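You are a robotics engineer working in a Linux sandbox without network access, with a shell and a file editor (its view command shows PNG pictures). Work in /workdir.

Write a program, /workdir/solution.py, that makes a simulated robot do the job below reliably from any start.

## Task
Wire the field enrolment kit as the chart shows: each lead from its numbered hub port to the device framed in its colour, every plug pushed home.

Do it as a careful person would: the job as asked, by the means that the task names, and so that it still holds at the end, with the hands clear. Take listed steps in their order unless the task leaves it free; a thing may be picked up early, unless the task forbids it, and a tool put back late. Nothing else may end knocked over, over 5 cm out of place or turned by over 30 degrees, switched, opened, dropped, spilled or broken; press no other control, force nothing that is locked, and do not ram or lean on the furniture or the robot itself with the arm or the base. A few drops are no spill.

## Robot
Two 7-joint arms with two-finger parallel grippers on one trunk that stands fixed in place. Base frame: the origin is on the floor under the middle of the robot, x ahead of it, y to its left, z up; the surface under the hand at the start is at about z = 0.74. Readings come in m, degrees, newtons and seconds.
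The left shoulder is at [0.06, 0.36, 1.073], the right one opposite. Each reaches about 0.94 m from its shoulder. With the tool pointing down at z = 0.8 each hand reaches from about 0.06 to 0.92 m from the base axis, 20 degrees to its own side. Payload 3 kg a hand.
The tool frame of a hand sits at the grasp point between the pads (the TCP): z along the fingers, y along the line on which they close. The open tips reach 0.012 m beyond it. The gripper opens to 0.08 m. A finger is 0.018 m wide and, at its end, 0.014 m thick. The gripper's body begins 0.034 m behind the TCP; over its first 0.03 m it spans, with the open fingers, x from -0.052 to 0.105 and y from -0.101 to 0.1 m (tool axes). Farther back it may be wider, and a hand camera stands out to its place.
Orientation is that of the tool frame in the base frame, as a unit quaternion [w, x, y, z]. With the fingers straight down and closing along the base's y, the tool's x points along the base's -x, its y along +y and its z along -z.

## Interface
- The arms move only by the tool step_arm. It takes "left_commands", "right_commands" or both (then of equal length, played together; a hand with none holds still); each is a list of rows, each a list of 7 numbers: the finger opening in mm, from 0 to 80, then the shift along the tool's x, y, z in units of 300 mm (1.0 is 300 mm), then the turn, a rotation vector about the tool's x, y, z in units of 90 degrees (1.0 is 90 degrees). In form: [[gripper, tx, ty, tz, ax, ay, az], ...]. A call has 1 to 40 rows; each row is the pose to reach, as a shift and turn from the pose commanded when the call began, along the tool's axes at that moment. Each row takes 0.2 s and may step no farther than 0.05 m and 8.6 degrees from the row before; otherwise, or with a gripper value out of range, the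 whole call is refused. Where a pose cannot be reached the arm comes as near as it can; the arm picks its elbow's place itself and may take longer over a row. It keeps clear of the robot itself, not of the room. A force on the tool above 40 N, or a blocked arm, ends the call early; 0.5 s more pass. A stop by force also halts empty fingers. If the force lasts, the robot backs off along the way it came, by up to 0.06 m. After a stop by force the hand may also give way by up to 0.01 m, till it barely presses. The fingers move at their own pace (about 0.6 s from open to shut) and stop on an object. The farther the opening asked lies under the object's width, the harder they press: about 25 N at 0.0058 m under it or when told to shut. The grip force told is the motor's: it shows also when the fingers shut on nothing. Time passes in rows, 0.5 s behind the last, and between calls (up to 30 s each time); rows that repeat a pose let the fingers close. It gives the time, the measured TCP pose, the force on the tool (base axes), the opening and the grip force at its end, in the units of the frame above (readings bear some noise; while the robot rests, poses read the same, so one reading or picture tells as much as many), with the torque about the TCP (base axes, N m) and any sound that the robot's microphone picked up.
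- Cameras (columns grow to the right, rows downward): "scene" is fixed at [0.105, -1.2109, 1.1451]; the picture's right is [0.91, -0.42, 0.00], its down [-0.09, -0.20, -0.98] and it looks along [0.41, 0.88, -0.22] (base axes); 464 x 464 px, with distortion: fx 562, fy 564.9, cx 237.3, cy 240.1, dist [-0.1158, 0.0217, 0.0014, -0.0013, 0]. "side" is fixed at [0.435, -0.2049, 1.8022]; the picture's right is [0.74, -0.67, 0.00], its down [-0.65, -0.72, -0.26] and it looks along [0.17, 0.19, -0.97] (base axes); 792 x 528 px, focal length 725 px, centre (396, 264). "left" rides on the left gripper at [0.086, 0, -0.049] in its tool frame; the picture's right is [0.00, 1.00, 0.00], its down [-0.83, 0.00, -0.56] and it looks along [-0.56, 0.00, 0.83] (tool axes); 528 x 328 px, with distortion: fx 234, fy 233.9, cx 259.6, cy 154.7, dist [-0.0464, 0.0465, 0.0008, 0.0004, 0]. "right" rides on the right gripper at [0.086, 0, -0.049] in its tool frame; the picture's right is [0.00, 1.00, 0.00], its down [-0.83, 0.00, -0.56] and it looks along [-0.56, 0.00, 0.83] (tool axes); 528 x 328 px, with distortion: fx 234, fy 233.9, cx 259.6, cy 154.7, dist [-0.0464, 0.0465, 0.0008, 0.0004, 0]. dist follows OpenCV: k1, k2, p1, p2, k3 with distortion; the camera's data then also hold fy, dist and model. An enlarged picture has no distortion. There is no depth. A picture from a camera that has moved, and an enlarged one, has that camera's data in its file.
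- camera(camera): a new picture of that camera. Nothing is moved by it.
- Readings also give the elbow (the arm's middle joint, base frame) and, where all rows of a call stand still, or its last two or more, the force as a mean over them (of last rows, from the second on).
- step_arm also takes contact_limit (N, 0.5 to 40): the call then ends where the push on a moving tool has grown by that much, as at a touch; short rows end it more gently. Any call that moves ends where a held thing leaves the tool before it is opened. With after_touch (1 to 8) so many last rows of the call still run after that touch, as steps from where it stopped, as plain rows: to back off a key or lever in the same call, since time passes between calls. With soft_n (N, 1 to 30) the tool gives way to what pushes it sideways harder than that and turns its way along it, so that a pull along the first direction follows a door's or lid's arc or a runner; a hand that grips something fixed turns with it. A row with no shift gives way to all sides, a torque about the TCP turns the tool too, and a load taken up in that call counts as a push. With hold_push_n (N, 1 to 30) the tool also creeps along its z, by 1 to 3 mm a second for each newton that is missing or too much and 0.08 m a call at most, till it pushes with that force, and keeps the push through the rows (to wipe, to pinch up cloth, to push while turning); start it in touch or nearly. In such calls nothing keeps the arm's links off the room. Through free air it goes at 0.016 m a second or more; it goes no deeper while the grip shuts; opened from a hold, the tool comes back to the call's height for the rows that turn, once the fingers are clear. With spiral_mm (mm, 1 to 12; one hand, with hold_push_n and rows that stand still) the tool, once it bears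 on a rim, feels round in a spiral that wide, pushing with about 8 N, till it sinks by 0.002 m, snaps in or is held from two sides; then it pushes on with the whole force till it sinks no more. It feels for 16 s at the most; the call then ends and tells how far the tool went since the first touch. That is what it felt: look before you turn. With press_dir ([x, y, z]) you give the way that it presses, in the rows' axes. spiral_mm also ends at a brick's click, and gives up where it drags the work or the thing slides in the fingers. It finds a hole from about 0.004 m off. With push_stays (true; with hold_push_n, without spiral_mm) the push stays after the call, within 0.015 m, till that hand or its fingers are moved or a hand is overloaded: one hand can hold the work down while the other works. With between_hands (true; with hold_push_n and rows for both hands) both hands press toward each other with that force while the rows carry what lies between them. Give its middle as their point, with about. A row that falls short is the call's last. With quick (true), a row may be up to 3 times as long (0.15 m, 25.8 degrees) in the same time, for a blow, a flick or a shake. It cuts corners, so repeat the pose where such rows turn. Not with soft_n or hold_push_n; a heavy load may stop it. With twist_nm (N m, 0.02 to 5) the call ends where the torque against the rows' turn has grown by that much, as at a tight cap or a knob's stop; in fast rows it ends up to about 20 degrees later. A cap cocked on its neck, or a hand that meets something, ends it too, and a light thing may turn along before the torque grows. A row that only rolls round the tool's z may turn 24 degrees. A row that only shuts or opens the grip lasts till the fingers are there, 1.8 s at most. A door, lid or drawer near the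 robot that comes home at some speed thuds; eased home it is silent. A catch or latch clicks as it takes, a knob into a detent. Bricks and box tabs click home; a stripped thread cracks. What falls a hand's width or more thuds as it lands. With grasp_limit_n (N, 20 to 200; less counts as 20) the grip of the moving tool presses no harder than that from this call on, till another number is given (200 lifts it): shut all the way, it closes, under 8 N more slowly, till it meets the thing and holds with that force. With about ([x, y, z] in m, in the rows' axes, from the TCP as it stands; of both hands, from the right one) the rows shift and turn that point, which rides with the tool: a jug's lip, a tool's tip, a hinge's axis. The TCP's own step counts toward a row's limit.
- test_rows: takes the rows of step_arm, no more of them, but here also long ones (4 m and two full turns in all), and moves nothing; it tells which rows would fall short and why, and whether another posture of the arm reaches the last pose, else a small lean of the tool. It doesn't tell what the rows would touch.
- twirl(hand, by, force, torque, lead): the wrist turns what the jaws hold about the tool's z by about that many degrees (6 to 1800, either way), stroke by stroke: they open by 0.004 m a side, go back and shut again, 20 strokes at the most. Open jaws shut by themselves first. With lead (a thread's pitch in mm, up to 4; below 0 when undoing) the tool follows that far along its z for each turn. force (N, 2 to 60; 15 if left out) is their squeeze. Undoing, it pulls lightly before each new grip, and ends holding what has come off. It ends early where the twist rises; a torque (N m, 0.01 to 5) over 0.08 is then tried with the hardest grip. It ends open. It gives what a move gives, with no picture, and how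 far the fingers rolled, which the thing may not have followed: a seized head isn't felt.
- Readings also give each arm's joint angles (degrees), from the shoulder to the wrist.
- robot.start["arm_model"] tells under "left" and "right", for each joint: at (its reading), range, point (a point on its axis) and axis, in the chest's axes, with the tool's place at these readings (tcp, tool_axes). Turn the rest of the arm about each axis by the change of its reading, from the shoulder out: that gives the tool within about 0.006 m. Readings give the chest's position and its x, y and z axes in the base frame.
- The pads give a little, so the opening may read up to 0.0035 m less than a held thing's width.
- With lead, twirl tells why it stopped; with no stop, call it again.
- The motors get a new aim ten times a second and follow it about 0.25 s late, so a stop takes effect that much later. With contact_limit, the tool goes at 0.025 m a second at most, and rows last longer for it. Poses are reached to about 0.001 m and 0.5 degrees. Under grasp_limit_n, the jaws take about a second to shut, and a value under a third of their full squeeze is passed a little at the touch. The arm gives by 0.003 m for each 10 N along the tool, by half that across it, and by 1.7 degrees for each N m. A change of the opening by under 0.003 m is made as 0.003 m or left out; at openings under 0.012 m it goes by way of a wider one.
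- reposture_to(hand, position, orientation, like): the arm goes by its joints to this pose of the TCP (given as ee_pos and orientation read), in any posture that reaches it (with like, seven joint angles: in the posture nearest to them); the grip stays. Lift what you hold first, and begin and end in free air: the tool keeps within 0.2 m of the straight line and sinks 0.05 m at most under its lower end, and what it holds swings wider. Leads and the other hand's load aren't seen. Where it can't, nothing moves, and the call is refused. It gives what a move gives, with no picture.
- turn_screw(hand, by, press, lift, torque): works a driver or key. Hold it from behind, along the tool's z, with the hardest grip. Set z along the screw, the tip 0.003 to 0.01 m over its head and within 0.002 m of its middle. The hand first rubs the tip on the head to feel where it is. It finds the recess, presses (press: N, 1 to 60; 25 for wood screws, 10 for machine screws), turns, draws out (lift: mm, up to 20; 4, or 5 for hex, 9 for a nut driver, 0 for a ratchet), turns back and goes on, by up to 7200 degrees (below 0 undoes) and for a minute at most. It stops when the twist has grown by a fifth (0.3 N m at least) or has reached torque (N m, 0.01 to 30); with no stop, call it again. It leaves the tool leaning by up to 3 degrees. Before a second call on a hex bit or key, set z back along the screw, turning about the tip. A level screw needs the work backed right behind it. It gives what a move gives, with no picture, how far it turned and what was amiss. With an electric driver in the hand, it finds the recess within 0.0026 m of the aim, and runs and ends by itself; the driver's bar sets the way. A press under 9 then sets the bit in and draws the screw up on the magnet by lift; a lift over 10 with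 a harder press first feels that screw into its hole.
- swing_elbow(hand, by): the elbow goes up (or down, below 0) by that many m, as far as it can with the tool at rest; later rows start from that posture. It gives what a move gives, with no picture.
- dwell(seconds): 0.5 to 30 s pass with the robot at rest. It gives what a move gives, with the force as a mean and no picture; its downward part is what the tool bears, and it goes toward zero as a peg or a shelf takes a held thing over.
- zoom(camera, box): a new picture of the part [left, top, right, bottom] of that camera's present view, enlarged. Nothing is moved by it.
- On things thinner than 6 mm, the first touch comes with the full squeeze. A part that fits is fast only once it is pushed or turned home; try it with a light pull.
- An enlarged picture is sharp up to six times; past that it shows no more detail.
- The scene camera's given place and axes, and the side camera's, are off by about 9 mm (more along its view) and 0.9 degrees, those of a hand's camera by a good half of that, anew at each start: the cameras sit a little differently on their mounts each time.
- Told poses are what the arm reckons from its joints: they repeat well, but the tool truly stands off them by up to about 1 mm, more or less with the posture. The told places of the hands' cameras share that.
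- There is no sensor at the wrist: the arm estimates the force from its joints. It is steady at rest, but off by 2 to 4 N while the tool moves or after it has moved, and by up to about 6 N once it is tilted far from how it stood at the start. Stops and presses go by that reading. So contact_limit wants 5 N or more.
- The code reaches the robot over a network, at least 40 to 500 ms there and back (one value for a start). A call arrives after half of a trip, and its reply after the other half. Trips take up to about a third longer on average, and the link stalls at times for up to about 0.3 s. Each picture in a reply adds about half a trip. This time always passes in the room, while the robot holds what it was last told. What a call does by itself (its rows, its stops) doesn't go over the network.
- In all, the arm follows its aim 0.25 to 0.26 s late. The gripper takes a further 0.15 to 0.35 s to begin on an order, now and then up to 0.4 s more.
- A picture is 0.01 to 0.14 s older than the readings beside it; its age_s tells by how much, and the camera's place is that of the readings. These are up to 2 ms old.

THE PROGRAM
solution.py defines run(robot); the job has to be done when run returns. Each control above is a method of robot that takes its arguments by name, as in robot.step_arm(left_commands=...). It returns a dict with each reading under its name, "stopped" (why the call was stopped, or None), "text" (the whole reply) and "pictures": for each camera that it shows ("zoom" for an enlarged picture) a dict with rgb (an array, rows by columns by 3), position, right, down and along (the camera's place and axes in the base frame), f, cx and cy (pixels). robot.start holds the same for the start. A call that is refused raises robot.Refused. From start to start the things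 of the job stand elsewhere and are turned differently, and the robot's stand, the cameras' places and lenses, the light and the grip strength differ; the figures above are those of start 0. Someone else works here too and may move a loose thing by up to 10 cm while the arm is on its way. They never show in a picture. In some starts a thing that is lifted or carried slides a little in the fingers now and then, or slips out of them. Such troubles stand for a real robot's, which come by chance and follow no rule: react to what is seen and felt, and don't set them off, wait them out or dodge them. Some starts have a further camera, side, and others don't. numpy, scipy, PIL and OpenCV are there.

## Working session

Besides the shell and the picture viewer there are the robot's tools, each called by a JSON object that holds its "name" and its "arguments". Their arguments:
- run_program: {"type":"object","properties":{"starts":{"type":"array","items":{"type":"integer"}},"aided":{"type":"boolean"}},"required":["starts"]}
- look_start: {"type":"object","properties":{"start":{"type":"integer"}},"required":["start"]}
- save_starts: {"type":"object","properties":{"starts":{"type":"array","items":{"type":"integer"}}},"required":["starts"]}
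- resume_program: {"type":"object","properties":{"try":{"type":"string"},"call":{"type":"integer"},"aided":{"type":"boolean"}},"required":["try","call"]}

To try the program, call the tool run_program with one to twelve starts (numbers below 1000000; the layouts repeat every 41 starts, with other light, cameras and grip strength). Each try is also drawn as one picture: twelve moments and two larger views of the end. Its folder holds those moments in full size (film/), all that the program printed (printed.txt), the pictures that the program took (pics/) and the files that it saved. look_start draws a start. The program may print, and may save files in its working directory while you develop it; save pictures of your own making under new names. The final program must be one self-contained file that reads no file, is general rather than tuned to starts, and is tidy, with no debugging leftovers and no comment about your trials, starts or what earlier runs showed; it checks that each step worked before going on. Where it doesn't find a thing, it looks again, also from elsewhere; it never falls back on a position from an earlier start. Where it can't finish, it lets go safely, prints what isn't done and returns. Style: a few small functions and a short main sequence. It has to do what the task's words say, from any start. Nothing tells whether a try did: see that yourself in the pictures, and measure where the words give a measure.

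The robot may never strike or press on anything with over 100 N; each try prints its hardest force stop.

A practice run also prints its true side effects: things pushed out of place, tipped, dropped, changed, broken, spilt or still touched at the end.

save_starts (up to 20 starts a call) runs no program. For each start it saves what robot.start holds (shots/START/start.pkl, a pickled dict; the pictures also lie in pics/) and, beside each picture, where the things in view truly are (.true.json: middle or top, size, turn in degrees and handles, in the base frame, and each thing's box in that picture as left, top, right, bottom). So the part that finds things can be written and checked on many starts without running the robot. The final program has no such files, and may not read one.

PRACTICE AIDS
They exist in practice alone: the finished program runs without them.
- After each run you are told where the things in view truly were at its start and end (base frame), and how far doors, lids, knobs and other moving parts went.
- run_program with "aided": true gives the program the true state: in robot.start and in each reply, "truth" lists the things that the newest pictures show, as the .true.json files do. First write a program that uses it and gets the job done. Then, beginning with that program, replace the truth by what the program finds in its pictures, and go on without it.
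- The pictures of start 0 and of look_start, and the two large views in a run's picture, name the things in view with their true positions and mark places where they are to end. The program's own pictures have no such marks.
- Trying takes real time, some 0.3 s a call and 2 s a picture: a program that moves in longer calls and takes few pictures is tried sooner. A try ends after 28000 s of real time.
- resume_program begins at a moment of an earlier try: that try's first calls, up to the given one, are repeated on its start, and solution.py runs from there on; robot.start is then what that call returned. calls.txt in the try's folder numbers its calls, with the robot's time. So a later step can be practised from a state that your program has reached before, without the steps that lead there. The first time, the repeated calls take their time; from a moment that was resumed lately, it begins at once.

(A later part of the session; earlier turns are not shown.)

{"name": "resume_program", "arguments": {"try": "012_start0", "call": 86, "aided": true}}

```text
start 0: the program ran to its end; ended at 1076 s after 516 calls; force stops 1, the hardest at 40 N; side effects: none; picture: runs/014_start0/film.png
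truly, at the start (base frame, m): red lead middle [0.596, -0.178, 0.743]; red plug middle [0.572, 0.092, 0.746], turned 15.0 degrees; red plug middle [0.607, -0.451, 0.746], turned -178.0 degrees; green lead middle [0.574, -0.031, 0.743]; green plug middle [0.613, 0.239, 0.745], turned -6.0 degrees; green plug middle [0.531, -0.299, 0.745], turned 178.0 degrees; orange lead middle [0.753, -0.018, 0.743]; orange plug middle [0.759, 0.254, 0.745], turned -2.0 degrees; orange plug middle [0.742, -0.291, 0.748], turned 175.0 degrees; yellow lead middle [0.693, -0.207, 0.743]; yellow plug middle [0.64, 0.058, 0.745], turned 9.0 degrees; yellow plug middle [0.738, -0.471, 0.745], turned 175.0 degrees; white lead middle [0.743, -0.09, 0.743]; white plug middle [0.735, 0.182, 0.745], turned 2.0 degrees; white plug middle [0.752, -0.363, 0.745], turned -179.0 degrees; blue lead middle [0.694, -0.1, 0.744]
truly, at the end (base frame, m): red lead middle [0.645, 0.114, 0.755]; red plug middle [0.77, 0.26, 0.78], turned -90.0 degrees; red plug middle [0.769, 0.014, 0.78], turned -90.0 degrees; green lead middle [0.641, 0.04, 0.756]; green plug middle [0.768, 0.177, 0.78], turned -90.0 degrees; green plug middle [0.768, -0.1, 0.779], turned -90.0 degrees; orange lead middle [0.65, 0.156, 0.749]; orange plug middle [0.576, 0.414, 0.748], turned -1.0 degrees; orange plug middle [0.769, -0.025, 0.78], turned -88.0 degrees; yellow lead middle [0.646, -0.221, 0.755]; yellow plug middle [0.769, -0.138, 0.78], turned -92.0 degrees; yellow plug middle [0.768, -0.298, 0.779], turned -88.0 degrees; white lead middle [0.676, -0.182, 0.755]; white plug middle [0.769, -0.061, 0.78], turned -92.0 degrees; white plug middle [0.769, -0.377, 0.78], turned -90.0 degrees; blue lead middle [0.694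, -0.305, 0.765]
t (-245.2 498.7 16.7 114.4 14.0 -3.9) F [-0.  2.  1.] op 21.6 
[567 t=1011 r=2110]      l to (-245.4 498.8 16.6) at (-245.2 498.7 16.6 114.2 14.0 -3.8) F [-0.  2.  0.] op 10.6 
[567 t=1011 r=2110] pick -> left (-245.2 498.7 16.6 114.2 14.0 -3.8) back 6 spin 0 cost 0.03
[567 t=1011 r=2110] lay_down ora(-248 502 112 0.95)
[567 t=1011 r=2110] free_spot -> ('(-207.7 514.4 16.6 112.1 14.0 0.0)', True)
[568 t=1015 r=2125]      l to (-207.7 514.4 60.0 112.1 14.0 0.0) at (-207.5 513.9 59.9 112.2 13.8 -0.3) F [-2.  0.  1.] op 10.4 
[570 t=1017 r=2133]      l to (-207.7 514.3 16.6) at (-207.5 514.5 16.8 112.2 13.8 -0.1) F [-1. -1.  1.] op 10.4 
[576 t=1026 r=2142] survey -> 2: ora(-208 517 106 0.94) ^ora8
[576 t=1026 r=2142] pick ora(-208 517 106 0.94) ('orange', 'device') left (-206.3 510.9 16.6 106.0 14.0 -4.0) back 6 spin 0 cost 0.03
[580 t=1034 r=2149]      l to (-206.4 513.7 16.6 109.0 14.0 -4.0) at (-206.5 513.4 16.6 109.0 14.0 -3.8) F [-0.  1.  1.] op 21.9 
[581 t=1035 r=2151]      l to (-206.4 513.6 16.6) at (-206.5 513.4 16.5 109.0 14.0 -3.8) F [-0.  1.  1.] op 10.6 
[581 t=1035 r=2151] pick -> left (-206.5 513.4 16.5 109.0 14.0 -3.8) back 6 spin 0 cost 0.03
[581 t=1035 r=2151] lay_down ora(-208 517 106 0.94)
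[581 t=1035 r=2151] free_spot -> ('(-252.3 514.6 16.5 116.9 14.0 0.0)', True)
[582 t=1039 r=2169]      l to (-252.3 514.6 60.0 116.9 14.0 0.0) at (-252.0 514.3 59.6 116.8 14.1 -0.4) F [2. 1. 0.] op 10.4 
[584 t=1041 r=2180]      l to (-251.9 514.7 16.5) at (-252.4 514.4 16.9 116.8 13.8 -0.0) F [ 1. -1.  0.] op 10.4 
[590 t=1050 r=2190] survey -> 2: ora(-248 502 111 0.96) ^ora8
[590 t=1050 r=2190] pick ora(-248 502 111 0.96) ('orange', 'device') left (-246.2 496.4 16.6 111.0 14.0 -4.0) back 6 spin 0 cost 0.03
[594 t=1058 r=2197]      l to (-246.1 498.8 16.6 112.0 14.0 -4.0) at (-245.6 498.5 17.2 112.2 13.8 -4.3) F [-0.  2.  0.] op 22.4 
[595 t=1060 r=2199]      l to (-245.9 498.7 16.8) at (-245.6 498.5 17.2 112.2 13.8 -4.1) F [-0.  2.  0.] op 10.4 
[595 t=1060 r=2199] pick -> left (-245.6 498.5 17.2 112.2 13.8 -4.1) back 6 spin 0 cost 0.03
[595 t=1060 r=2199] lay_down ora(-248 502 111 0.96)
[595 t=1060 r=2199] free_spot -> ('(-207.7 514.4 17.2 112.1 13.8 0.0)', True)
[596 t=1064 r=2215]      l to (-207.7 514.4 60.0 112.1 13.8 0.0) at (-208.0 514.4 60.0 112.0 13.9 -0.1) F [-1. -1.  0.] op 10.4 
[598 t=1066 r=2224]      l to (-207.9 514.4 17.2) at (-207.6 514.0 17.9 112.0 13.9 -0.2) F [1. 1. 0.] op 10.4 
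[602 t=1076 r=2233] DONE 13 [('orange', 'device')]
```

```bash
cd /workdir && ls && cat lg.sh b.sh st.sh && wc -l src/*.py
```

```text
b.sh
base0.py
base1.py
cal0.pkl
cal0.py
col0.py
dv.py
kit0.pkl
kit0.py
lg.sh
lib0.py
mont.py
pics
pk.py
runs
shots
solution.py
src
src_v1
st.sh
start0
sv.py
t_held.py
t_hub.py
tab.py
v
#!/bin/bash
# lg.sh RUN [from to]: condensed log
cd /workdir; for r in runs/$1*; do [ -d $r ] || continue; echo "== $r"; awk -F'[[ ]' -v a=${2:-0} -v b=${3:-99999} '!/^\[/ || ($2>=a && $2<=b)' $r/printed.txt | sed -E 's/ t=[0-9]+ r=([0-9]+)\]/ \1]/; s/\.0([ )])/\1/g; s/ +/ /g' | cut -c1-${W:-230}; done
#!/bin/bash
cd /workdir; cat src/[a-f]_*.py "$@" > solution.py
#!/bin/bash
# st.sh RUN CALL [extra files]: build solution.py for a resume from that survey
cd /workdir; r=$(ls -d runs/$1*|head -1); n=$2; shift; shift
python3 - <<P > src/xstate.py
import pickle,base64
st=pickle.load(open('$r/s%03d.pkl'%$n,'rb')); st['n']=$n; st.pop('plugs',None)
print('STATE = %r'%base64.b64encode(pickle.dumps(st)).decode())
P
./b.sh src/xdev.py src/xstate.py "$@"
  194 src/a_base.py
  186 src/b_kit.py
  136 src/c_scene.py
  392 src/d_act.py
   98 src/e_plan.py
   25 src/exp1.py
   35 src/exp2.py
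   95 src/xdev.py
    1 src/xstate.py
 1162 total
```

```bash
cd /workdir && cat src/a_base.py src/b_kit.py
```

```text
"""Wire the enrolment kit: each lead from its numbered hub port to the device framed in its colour.

Places are given in the kit's frame (m): x = 0 on the kit's face and negative in front of it,
y = 0 at the hub's middle port, z = 0 on the table. A hand's pose is (x, y, z, yaw, pitch, roll):
yaw 0 looks at the kit, and a positive pitch leans the hand back over the cord of a held plug.
"""
import contextlib
import itertools
from collections import namedtuple

import cv2
import numpy as np
from scipy import ndimage, optimize
from scipy.spatial.transform import Rotation

TABLE_Z = 0.74
PORT_Z = 0.04
PORT_Y = 0.038 * np.arange(3, -4, -1)
CAMERA_AT = np.array([0.086, 0.0, -0.049])
CAMERA_ALONG = np.array([-0.56, 0.0, 0.83])
ELBOW_ON_TOP = [0, 10, 0, 120, 0, 60, 0]

# A lead's colour against the table's (hue, strength), its plugs' size and the height of its device.
Kind = namedtuple("Kind", "hue strength width height tip device")
KINDS = {
    "red": Kind(-29, 0.65, 0.012, 0.012, 0.010, 0.063),
    "orange": Kind(-5, 0.62, 0.017, 0.011, 0.009, 0.101),
    "yellow": Kind(30, 0.60, 0.017, 0.011, 0.009, 0.068),
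    "green": Kind(120, 0.52, 0.017, 0.011, 0.009, 0.086),
    "white": Kind(180, 0.25, 0.017, 0.011, 0.009, 0.066),
    "blue": Kind(-167, 0.85, 0.015, 0.013, 0.013, 0.071),
    "purple": Kind(-144, 0.62, 0.021, 0.011, 0.009, 0.111),
}
HUB_HEIGHT = 0.076
HALF_BODY = 0.015
CORD_SPAN = 0.5
Plug = namedtuple("Plug", "colour x y heading score")


# ---------------------------------------------------------------- geometry

def turn(axis, degrees):
    cos, sin = direction(degrees)
    return np.roll([[1.0, 0.0, 0.0], [0.0, cos, -sin], [0.0, sin, cos]], "xyz".index(axis), (0, 1))


def tool_axes(yaw, pitch, roll=0.0):
    return turn("z", yaw) @ turn("x", roll) @ turn("y", -pitch) @ np.diag([-1.0, 1.0, -1.0])


def wrap(degrees):
    return (degrees + 180.0) % 360.0 - 180.0


def direction(degrees):
    return np.array([np.cos(np.radians(degrees)), np.sin(np.radians(degrees))])


def aim(target, yaw, pitch, distance):
    """The pose in which the hand's camera looks at a point from this distance."""
    return [*(target - tool_axes(yaw, pitch) @ (CAMERA_AT + distance * CAMERA_ALONG)), yaw, pitch, 0.0]


def mesh(xs, ys, zs):
    """The points of a plane or box, as an array that is indexed by those axes that have a length."""
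    return np.stack(np.meshgrid(xs, ys, zs, indexing="ij"), -1).squeeze()


class View:
    """A picture and its camera, in the kit's frame."""

    def __init__(self, picture, frame, mount):
        self.picture = picture
        self.rgb = np.asarray(picture["rgb"], np.float32)
        axes = np.stack([picture[key] for key in ("right", "down", "along")], 1)
        to_kit = turn("z", -frame[3])
        self.origin = to_kit @ (picture["position"] + axes @ mount[:3] - frame[:3])
        self.axes = to_kit @ axes @ Rotation.from_rotvec(mount[3:], degrees=True).as_matrix()

    def project(self, points):
        picture, local = self.picture, (np.asarray(points) - self.origin) @ self.axes
        depth = np.maximum(local[..., 2], 1e-3)
        x, y = np.clip(local[..., 0] / depth, -1.6, 1.6), np.clip(local[..., 1] / depth, -1.6, 1.6)
        if "dist" in picture:
            k1, k2, p1, p2, k3 = picture["dist"]
            r2 = x * x + y * y
            gain = 1 + r2 * (k1 + r2 * (k2 + r2 * k3))
            x, y = (x * gain + 2 * p1 * x * y + p2 * (r2 + 2 * x * x),
                    y * gain + 2 * p2 * x * y + p1 * (r2 + 2 * y * y))
        return np.stack([picture["cx"] + picture["f"] * x,
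                         picture["cy"] + picture.get("fy", picture["f"]) * y], -1)

    def sample(self, points):
        """The colours seen at a grid of points; black outside the picture."""
        pixels = self.project(points).astype(np.float32).reshape(len(points), -1, 2)
        return cv2.remap(self.rgb, pixels, None, cv2.INTER_LINEAR).reshape(np.shape(points))


# ---------------------------------------------------------------- the hands

class Hand:
    """One arm, with its own estimate of the kit's frame and of its camera's mounting error."""

    def __init__(self, robot, name):
        self.robot, self.name, self.reply = robot, name, robot.start
        self.side = 1 if name == "left" else -1
        self.shoulder = np.add(robot.start["chest position"], robot.start["arm_model"][name]["point"][0])
        self.frame = np.array([0.0, 0.0, TABLE_Z, 0.0])
        self.mount = np.zeros(6)
        self.grip = 80
        self.pose = np.zeros(6)
        self.pose = self.measured()
        self.snapped = False

    def reading(self, key):
        return np.array(self.reply[f"{self.name}_{key}"])

    def measured(self):
        to_kit = turn("z", -self.frame[3])
        axes = to_kit @ Rotation.from_quat(np.roll(self.reading("orientation"), -1)).as_matrix()
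        yaw, roll, pitch = Rotation.from_matrix(axes @ tool_axes(0, 0)).as_euler("ZXY", degrees=True)
        place = to_kit @ (self.reading("ee_pos") - self.frame[:3])
        return np.array([*place, self.pose[3] + wrap(yaw - self.pose[3]), -pitch, roll])

    def force(self):
        return turn("z", -self.frame[3]) @ self.reading("ft_force")

    def set_frame(self, frame):
        self.frame = np.array(frame)
        self.pose = self.measured()

    def spare_reach(self, pose):
        """How much farther (m) the arm could stretch in this pose; negative if it is out of reach."""
        to_base = turn("z", self.frame[3])
        along = to_base @ tool_axes(*pose[3:])[:, 2]
        span = self.frame[:3] + to_base @ pose[:3] - 0.207 * along - self.shoulder
        rise = span @ along
        yaw = self.side * (pose[3] + self.frame[3] - np.degrees(np.arctan2(span[1], span[0])))
        stretch = 0.712 - np.hypot(rise, np.linalg.norm(span - rise * along) - 0.088)
        return min(stretch, 0.002 * (124 - yaw), 0.002 * (200 + yaw))

    def rows(self, path):
        axes = tool_axes(*self.pose[3:])
        return [[float(self.grip), *((pose[:3] - self.pose[:3]) @ axes / 0.3).tolist(),
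                 *(Rotation.from_matrix(axes.T @ tool_axes(*pose[3:])).as_rotvec(degrees=True) / 90).tolist()]
                for pose in path]

    def move(self, *waypoints, grip=None, step=0.045, hold=0, touching=False, **options):
        """Go through the waypoints (poses, or their first numbers). Returns False if the arm was stopped."""
        self.grip = self.grip if grip is None else grip
        path = [self.pose]
        for waypoint in waypoints:
            change = np.concatenate([waypoint, path[-1][len(waypoint):]]) - path[-1]
            count = int(max(np.linalg.norm(change[:3]) / step, np.linalg.norm(change[3:]) / 8) + 1)
            path += [path[-1] + change * (k + 1) / count for k in range(count)]
        path = path[1:] + [path[-1]] * hold
        for first in range(0, len(path), 40):
            part = path[first:first + 40]
            self.reply = self.robot.step_arm(**{f"{self.name}_commands": self.rows(part)}, **options)
            self.snapped |= "snap" in self.reply["text"].partition("heard")[2]
            error = self.measured() - part[-1]
            lost = self.reply["stopped"] or (not touching and np.linalg.norm(error[:3]) > 0.004)
            self.pose = part[-1] + error * (1.0 if lost else 0.0 if touching else 0.4)
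            if self.reply["stopped"]:
                return False
        return True

    def shift(self, dx=0.0, dy=0.0, dz=0.0, **options):
        return self.move(self.pose[:3] + [dx, dy, dz], **options)

    def look(self, box=None):
        """A picture from the hand's camera, enlarged if a box is given."""
        if box is None:
            picture = self.robot.camera(camera=self.name)["pictures"][self.name]
        else:
            picture = self.robot.zoom(camera=self.name, box=[int(edge) for edge in box])["pictures"]["zoom"]
        return View(picture, self.frame, self.mount)

    def off_by(self, pose):
        return np.linalg.norm(self.measured()[:3] - pose[:3])

    def unwind(self):
        """Rise into free air and bring the arm's elbow back on top."""
        self.move([*self.pose[:2], max(self.pose[2], 0.15)], [min(self.pose[0], -0.2), self.pose[1], 0.27, 0, 0, 0])
        with contextlib.suppress(self.robot.Refused):
            self.reply = self.robot.reposture_to(hand=self.name, position=self.reading("ee_pos").tolist(),
                                                 orientation=self.reading("orientation").tolist(), like=ELBOW_ON_TOP)
        self.pose = self.measured()

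    def park(self):
        place = turn("z", -self.frame[3]) @ (self.shoulder + [0.42, 0.34 * self.side, -0.1] - self.frame[:3])
        if np.linalg.norm(place - self.pose[:3]) > 0.02:
            self.move([*self.pose[:2], max(self.pose[2], 0.15)], [*place, 0, 0, 0])


# ---------------------------------------------------------------- finding the kit

def match_hub(view):
    """The best match (score, x, y) of the hub's white strip with its seven ports."""
    strip = np.zeros((21, 150), np.float32)
    strip[4:17, 7:143] = 1
    for port in range(7):
        strip[9:12, 15 + 19 * port:21 + 19 * port] = 0
    ys, zs = np.arange(-0.9, 0.9, 0.002), PORT_Z + 0.002 * np.arange(-10, 11)
    matches = []
    for x in np.arange(0.35, 1.0, 0.003):
        face = np.ascontiguousarray(view.sample(mesh(x, ys, zs)).mean(2).T)
        whole = cv2.matchTemplate(face, strip, cv2.TM_CCOEFF_NORMED)[0]
        ports = cv2.matchTemplate(face[9:12, 9:-9], strip[9:12, 9:-9], cv2.TM_CCOEFF_NORMED)[0]
        scores = np.minimum(whole, ports)
        matches.append((scores.max(), x, ys[scores.argmax() + 75]))
    return max(matches)


def find_hub(robot, hands):
    """Set both hands' frames roughly on the hub, looking from other places if the first pictures miss it."""
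    best = max(match_hub(View(robot.start["pictures"][hand.name], hand.frame, hand.mount)) for hand in hands)
    for x, y in ((0.35, 0.1), (0.5, 0.1), (0.35, 0.45), (0.5, 0.45)):
        for hand, other in (hands, hands[::-1]):
            if best[0] < 0.6:
                other.park()
                hand.move([x, y * hand.side, 0.3, 0, 5, 0], hold=1)
                best = max(best, match_hub(hand.look()))
    for hand in hands:
        hand.set_frame([best[1], best[2], TABLE_Z, 0.0])
    return best[0] > 0.5


def see_ports(view):
    """The pixels of the hub's ports, as (port index, pixel) pairs: dark spots on the white strip."""
    pitch = 0.0004
    ys, zs = np.arange(-0.16, 0.16, pitch), PORT_Z + np.arange(-0.032, 0.032, pitch)
    face = cv2.GaussianBlur(view.sample(mesh(0.0, ys, zs)).mean(2), (0, 0), 0.8)
    strip = np.minimum(ndimage.grey_closing(face, (61, 1)), ndimage.grey_closing(face, (1, 33)))
    dark = (strip - face) / (strip + 5)
    labels, _ = ndimage.label(dark > 0.3)
    found = []
    for index, box in enumerate(ndimage.find_objects(labels), 1):
        spot = labels == index
        width, height = (pitch * (side.stop - side.start) for side in box)
        if (0.005 < width < 0.019 and 0.004 < height < 0.013 and spot[box].mean() > 0.68
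                and strip[spot].mean() > 0.5 * np.percentile(face, 90)):
            weight = np.clip((dark - 0.15) / 0.25, 0, 1) * ndimage.binary_dilation(spot, iterations=3)
            y, z = np.array([ys[0], zs[0]]) + pitch * np.array(ndimage.center_of_mass(weight))
            port = np.abs(PORT_Y - y).argmin()
            if abs(PORT_Y[port] - y) < 0.016 and abs(z - PORT_Z) < 0.02:
                found.append((port, view.project([0.0, y, z])))
    return found


def calibrate(hand):
    """Look at the hub from several sides and fit the kit's frame and the camera's mounting to its ports."""
    pictures, start = [], np.concatenate([hand.frame, hand.mount])
    spread = np.array([0.03, 0.03, 0.0005, 0.03, 0.006, 0.006, 0.006, 0.6, 0.6, 0.6])

    def misfit(state):
        errors = [View(picture, state[:4], state[4:]).project(mesh(0.0, PORT_Y, PORT_Z))[list(ports)] - pixels
                  for picture, ports, pixels in pictures]
        return np.concatenate([error.ravel() / 0.4 for error in errors] + [(state - start) / spread])

    for yaw, pitch, distance in ((0, 15, 0.31), (-35, 15, 0.22), (0, 3, 0.22), (0, 27, 0.21), (35, 15, 0.22),
                                 (20, 27, 0.28), (-20, 27, 0.28)):
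        pose = aim([0.0, 0.0, PORT_Z + 0.01], yaw * hand.side, pitch, distance)
        if len(pictures) < 5 and hand.spare_reach(pose) > 0 and hand.move(pose, grip=80, hold=2):
            view = hand.look([100, 30, 420, 229])
            found = see_ports(view)
            if len(found) >= 4:
                pictures.append((view.picture, *zip(*found)))
                state = optimize.least_squares(misfit, start, loss="soft_l1", x_scale=spread).x
                hand.mount = state[4:]
                hand.set_frame(state[:4])
    return len(pictures) >= 3


def chroma(rgb, table):
    """Colours against the table's: hue and strength as a complex number, and the brightness."""
    ratio = (rgb + 4) / (table + 4)
    light = ratio.mean(-1)
    red, green, blue = np.moveaxis(ratio, -1, 0)
    return ((red - blue) / 2 ** 0.5 + 1j * (2 * green - red - blue) / 6 ** 0.5) / light, light


def table_colour(view):
    colours = view.sample(mesh(np.arange(-0.3, -0.02, 0.005), np.arange(-0.5, 0.5, 0.005), 0.0)).reshape(-1, 3)
    return np.median(colours[colours[:, 0] > 1.25 * colours[:, 2]], 0)


def name_colours(tints):
    """Give each of these tints the name of a different lead; also returns the worst mismatch."""
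    known = np.array([kind.strength * np.exp(1j * np.radians(kind.hue)) for kind in KINDS.values()])
    mismatch = np.abs(np.asarray(tints)[:, None] - known)
    rows, columns = optimize.linear_sum_assignment(mismatch ** 2)
    return [list(KINDS)[column] for column in columns], mismatch[rows, columns].max()


def see_chart(view):
    """The colours of the chart's bars from the first line down, or None."""
    ys, zs = np.arange(-0.17, 0.17, 0.001), np.arange(0.30, 0.06, -0.001)
    sheet = view.sample(mesh(0.075, ys, zs) + np.outer(zs, [0.45, 0, 0]))
    paper = np.median(sheet.reshape(-1, 3), 0)
    bars = ndimage.binary_opening(np.abs(chroma(sheet, paper)[0]) > 0.25, np.ones((80, 4)))
    labels, count = ndimage.label(bars.sum(0) > 80)
    if count != len(KINDS) - 1:
        return None
    lines = np.array(ndimage.center_of_mass(bars.sum(0), labels, range(1, count + 1)))[:, 0]
    across = np.flatnonzero(bars.sum(1) > 0.5 * bars.sum(1).max())
    spacing = np.median(np.diff(lines))
    if np.diff(lines).max() > 1.5 * spacing:
        white = lines[np.diff(lines).argmax()] + spacing
    else:
        numbers = sheet[across[-1] + 3:across[-1] + 25].mean((0, 2))
        white = min(lines[0] - spacing, lines[-1] + spacing, key=lambda line: np.interp(line, range(len(zs)), numbers))
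    lines = np.clip(np.sort([*lines, white]), 0, len(zs) - 1).astype(int)
    colours = np.median(sheet[across[10:-10]][:, lines], 0)
    names, mismatch = name_colours(chroma(colours, paper * [1.2, 1.0, 0.82])[0])
    return names if mismatch < 0.45 else None


def read_chart(hand):
    for yaw, pitch, distance in ((0, 35, 0.36), (-15, 30, 0.40), (15, 40, 0.40)):
        hand.move(aim([0.13, 0.0, 0.17], yaw, pitch, distance), hold=1)
        names = see_chart(hand.look())
        if names:
            return names
    return None


def see_frames(view, side):
    """The coloured frames on the devices at one side of the hub, as (y, z, tint)."""
    pitch = 0.0005
    ys, zs = side * np.arange(0.15, 0.50, pitch), PORT_Z + np.arange(-0.024, 0.024, pitch)
    face = cv2.GaussianBlur(view.sample(mesh(0.0, ys, zs)), (0, 0), 1.0)
    shade, contrasts, colours = np.log(face + 20), [], []
    for axis, offset, size in ((0, 35, (4, 44, 1)), (1, 25, (64, 4, 1))):
        line = ndimage.uniform_filter(shade, size)
        ridge = [line - np.roll(line, step, axis) for step in (-6, 6)]
        ridge = np.where(ridge[0] * ridge[1] > 0, (ridge[0] + ridge[1]) / 2, 0)
        contrasts += [np.roll(ridge, step, axis) for step in (-offset, offset)]
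        colours += [np.roll(ndimage.uniform_filter(face, size), step, axis) for step in (-offset, offset)]
    mean = np.mean(contrasts, 0)
    strength = np.linalg.norm(mean, axis=-1)
    score = np.min(np.sum(contrasts * mean, -1), 0) / (strength + 1e-6)
    score[:, :28] = score[:, -28:] = 0
    frames = []
    for i, j in np.argwhere((score == ndimage.maximum_filter(score, (101, 101))) & (score > 0.09)):
        weight = np.maximum(strength[i - 4:i + 5, j - 4:j + 5] - 0.7 * strength[i, j], 0)
        if weight.shape == (9, 9):
            di, dj = np.array(ndimage.center_of_mass(weight)) - 4
            tint = chroma(np.median([colour[i, j] for colour in colours], 0), table_colour(view))[0]
            frames.append((ys[i] + side * pitch * di, zs[j] + pitch * dj, tint))
    return frames


def nearest_hand(hands, pose):
    """The hand that reaches this pose best; the others make way."""
    hand = max(hands, key=lambda each: each.spare_reach(np.array(pose)))
    return take_turn(hands, hand)


def take_turn(hands, hand):
    for other in hands:
        if other is not hand:
            other.park()
    return hand


def find_devices(hands):
    """The y of each colour's device socket, or None."""
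    frames = []
    for yaw, pitch, distance in ((0, 18, 0.23), (0, 28, 0.28), (15, 22, 0.26)):
        for side in (1, -1):
            pose = aim([0.0, 0.31 * side, 0.05], yaw * side, pitch, distance)
            hand = nearest_hand(hands, pose)
            hand.move(pose, hold=2)
            frames += [frame for frame in see_frames(hand.look([80, 5, 440, 229]), side)
                       if all(abs(frame[0] - known[0]) > 0.03 for known in frames)]
        if len(frames) == len(KINDS):
            return dict(zip(name_colours([tint for _, _, tint in frames])[0], [y for y, _, _ in frames]))
    return None
```

```bash
cd /workdir && cat src/c_scene.py
```

```text
# ---------------------------------------------------------------- seeing the leads

def lead_masks(top, table):
    """For each colour, how surely (0 to 1) each pixel of a top view shows that lead."""
    tint, light = chroma(top, table)
    bare = ((np.abs(tint) < 0.16) & (light > 0.3)).astype(np.float32)[..., None]
    share = cv2.blur(bare, (51, 51))
    nearby = (cv2.blur(top * bare, (51, 51)) + 0.02 * table) / (share[..., None] + 0.02)
    hue, strength = np.degrees(np.angle(tint)), np.abs(tint)
    vivid = [name for name in KINDS if name != "white"]
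    off_hue = np.stack([np.abs(wrap(hue - KINDS[name].hue)) for name in vivid])
    nearest = np.where((off_hue.min(0) < 35) & (light > 0.15), off_hue.argmin(0), -1)
    masks = {name: np.clip((strength / KINDS[name].strength - 0.4) / 0.3, 0, 1) * (nearest == index)
             for index, name in enumerate(vivid)}
    pale, bright = chroma(top, nearby)
    masks["white"] = (np.clip((-pale.real - 0.06) / 0.07, 0, 1) * np.clip((bright - 0.85) / 0.25, 0, 1)
                      * (strength < 0.48) * (np.abs(tint.imag) < 0.11) * (share > 0.2))
    return masks


def along(plug, forward, sideways):
    """Points (x, y) given ahead of and to the left of a plug's middle."""
    cos, sin = direction(plug.heading)
    return np.stack([plug.x + forward * cos - sideways * sin, plug.y + forward * sin + sideways * cos], -1)


class Scene:
    """A map of the table in front of the kit, in millimetres: a mask for each lead, and the loose plugs."""

    def __init__(self, xs=(-0.34, -0.002), ys=(-0.58, 0.58)):
        self.points = mesh(np.arange(*xs, 0.001), np.arange(*ys, 0.001), 0.0055)
        self.masks = {name: np.zeros(self.points.shape[:2], np.float32) for name in KINDS}
        self.seen_from = np.full(self.points.shape[:2], np.inf)
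        self.plugs = []

    def read(self, mask, points):
        index = np.moveaxis((points - self.points[0, 0, :2]) / 0.001, -1, 0)
        return ndimage.map_coordinates(mask, index, order=1)

    def others(self, colour):
        return np.max([mask for name, mask in self.masks.items() if name != colour], 0)

    def add(self, view, colours=KINDS):
        top = view.sample(self.points)
        visible = ndimage.minimum_filter(top.sum(2), 5) > 0
        distance = np.where(visible, np.linalg.norm(self.points - view.origin, axis=-1), np.inf)
        closer, self.seen_from = distance < self.seen_from, np.minimum(distance, self.seen_from)
        for name, mask in lead_masks(top, table_colour(view)).items():
            mask = (mask * visible).astype(np.float32)
            self.masks[name][closer] = mask[closer]
            if name in colours:
                self.plugs += self.find_plugs(name, mask, view)
        kept = []
        for plug in sorted(self.plugs, key=lambda each: -each.score):
            if all(np.hypot(plug.x - other.x, plug.y - other.y) > (0.024 if plug.colour == other.colour else 0.008)
                   for other in kept):
                kept.append(plug)
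        self.plugs = kept
        return self

    def find_plugs(self, colour, mask, view):
        bulk = cv2.GaussianBlur(mask, (0, 0), 4.0)
        peaks = np.argwhere((bulk == cv2.dilate(bulk, np.ones((21, 21)))) & (bulk > 0.55))
        peaks = sorted(peaks, key=lambda peak: -bulk[tuple(peak)])[:8]
        kind = KINDS[colour]
        plugs = [self.fit_plug(colour, mask, view, *self.points[tuple(peak)][:2], *section)
                 for peak in peaks for section in ((kind.width, kind.height), (kind.height, kind.width))]
        return [plug for plug in plugs if plug.score > 0.6]

    def fit_plug(self, colour, mask, view, x, y, width, height):
        """Fit the outline of a plug's body, with the cord leaving it at the back, to a lead's mask."""
        smear = (np.array([x, y]) - view.origin[:2]) / view.origin[2] * (height / 2 - 0.001)
        unit, heading = np.linspace(-1, 1, 5), 0.0
        for reach, swing, count in ((0.009, 180, 37), (0.003, 12, 9), (0.001, 3, 7)):
            shifts = np.linspace(-reach, reach, 7)
            trials = mesh(x + shifts, y + shifts, heading + np.linspace(-swing, swing, count)).reshape(-1, 3)
            plugs = Plug(colour, *trials.T[..., None], 0)
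            cos, sin = direction(plugs.heading)
            long = HALF_BODY + np.abs(smear[0] * cos + smear[1] * sin)
            wide = width / 2 + np.abs(smear[1] * cos - smear[0] * sin)

            def mean(forward, sideways):
                return self.read(mask, along(plugs, forward, sideways)).mean(1)

            def edges(gap):
                ends = np.array([-0.36, 0.36]) * width
                return (mean(0.011 * unit, wide + gap) + mean(0.011 * unit, -wide - gap)
                        + 0.7 * mean(long + gap, ends * 0.8) + 0.7 * mean(-long - gap, ends)) / 3.4

            cord = mean(-0.030 + 0.008 * unit, 0.0) - mean(0.034 + 0.006 * unit, 0.0)
            scores = 0.55 * edges(-0.0015) + 0.25 * mean(0.012 * unit, 0.0) - 0.6 * edges(0.002) + 0.2 * cord
            x, y, heading = trials[scores.argmax()]
        return Plug(colour, x, y, wrap(heading), scores.max())

    def trace(self, plug, length=0.16):
        """Points every 4 mm along the cord behind a plug."""
        points, heading = [along(plug, -0.024, 0.0)], plug.heading + 180
        across = np.linspace(-0.006, 0.006, 13)
        while len(points) * 0.004 < length:
            ahead = Plug(plug.colour, *points[-1], heading, 0)
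            weight = self.read(self.masks[plug.colour], along(ahead, 0.004, across))
            offset = weight @ across / (weight.sum() + 0.5)
            points.append(along(ahead, 0.004, offset))
            heading += 0.3 * np.degrees(offset / 0.004)
        return np.array(points)



def edge_contrast(view, points, step):
    """How sharply (0 to 1) the colour changes across these points, in the direction of the step."""
    sides = np.array([view.sample(points + step), view.sample(points - step)])
    change = np.log((sides[0] + 12) / (sides[1] + 12)) * (sides.sum(-1, keepdims=True) > 0).all(0)
    size = np.linalg.norm(change - 0.6 * change.mean(-1, keepdims=True), axis=-1)
    return np.minimum(size / 0.25, 0.85) + 0.15 * size / (size + 0.3)


def see_held(view, pivot, middle, kind):
    """By how much a held plug sits higher (m) and tips its nose up (degrees) about a pivot than it should."""
    view.rgb = cv2.GaussianBlur(view.rgb, (0, 0), 1.2)
    trials = mesh(np.arange(-0.007, 0.007, 0.00025), [-0.0012, 0.0, 0.0012], np.arange(-12, 60)).reshape(-1, 3)
    lift, aside, tilt = trials.T
    cos, sin = direction(tilt)

    def line(forward, up):
        x, _, z = middle - pivot + [forward, 0, up]
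        points = pivot + np.stack([x * cos - z * sin, aside, x * sin + z * cos + lift], -1)
        return points[:, None] + mesh(0.0, kind.width * np.array([-0.38, -0.31, 0.31, 0.38]), 0.0)

    long, high, step = HALF_BODY - 0.0008, kind.height / 2 - 0.0003, np.array([0, 0, 0.0005])
    edges = edge_contrast(view, line(long, high), step) + edge_contrast(view, line(-long, -high), step)
    inside = np.log(12 + view.sample(np.hstack([line(long, high - 0.001), line(0, high), line(-long, high),
                                                line(-long, 0), line(-long, 0.001 - high)])))
    mottle = np.linalg.norm((inside - inside.mean(-1, keepdims=True)).std(1), axis=-1)
    best = np.argmax(edges.mean(1) - 2 * mottle - 0.007 * np.abs(tilt) - 25 * np.abs(lift))
    return lift[best], tilt[best]
```

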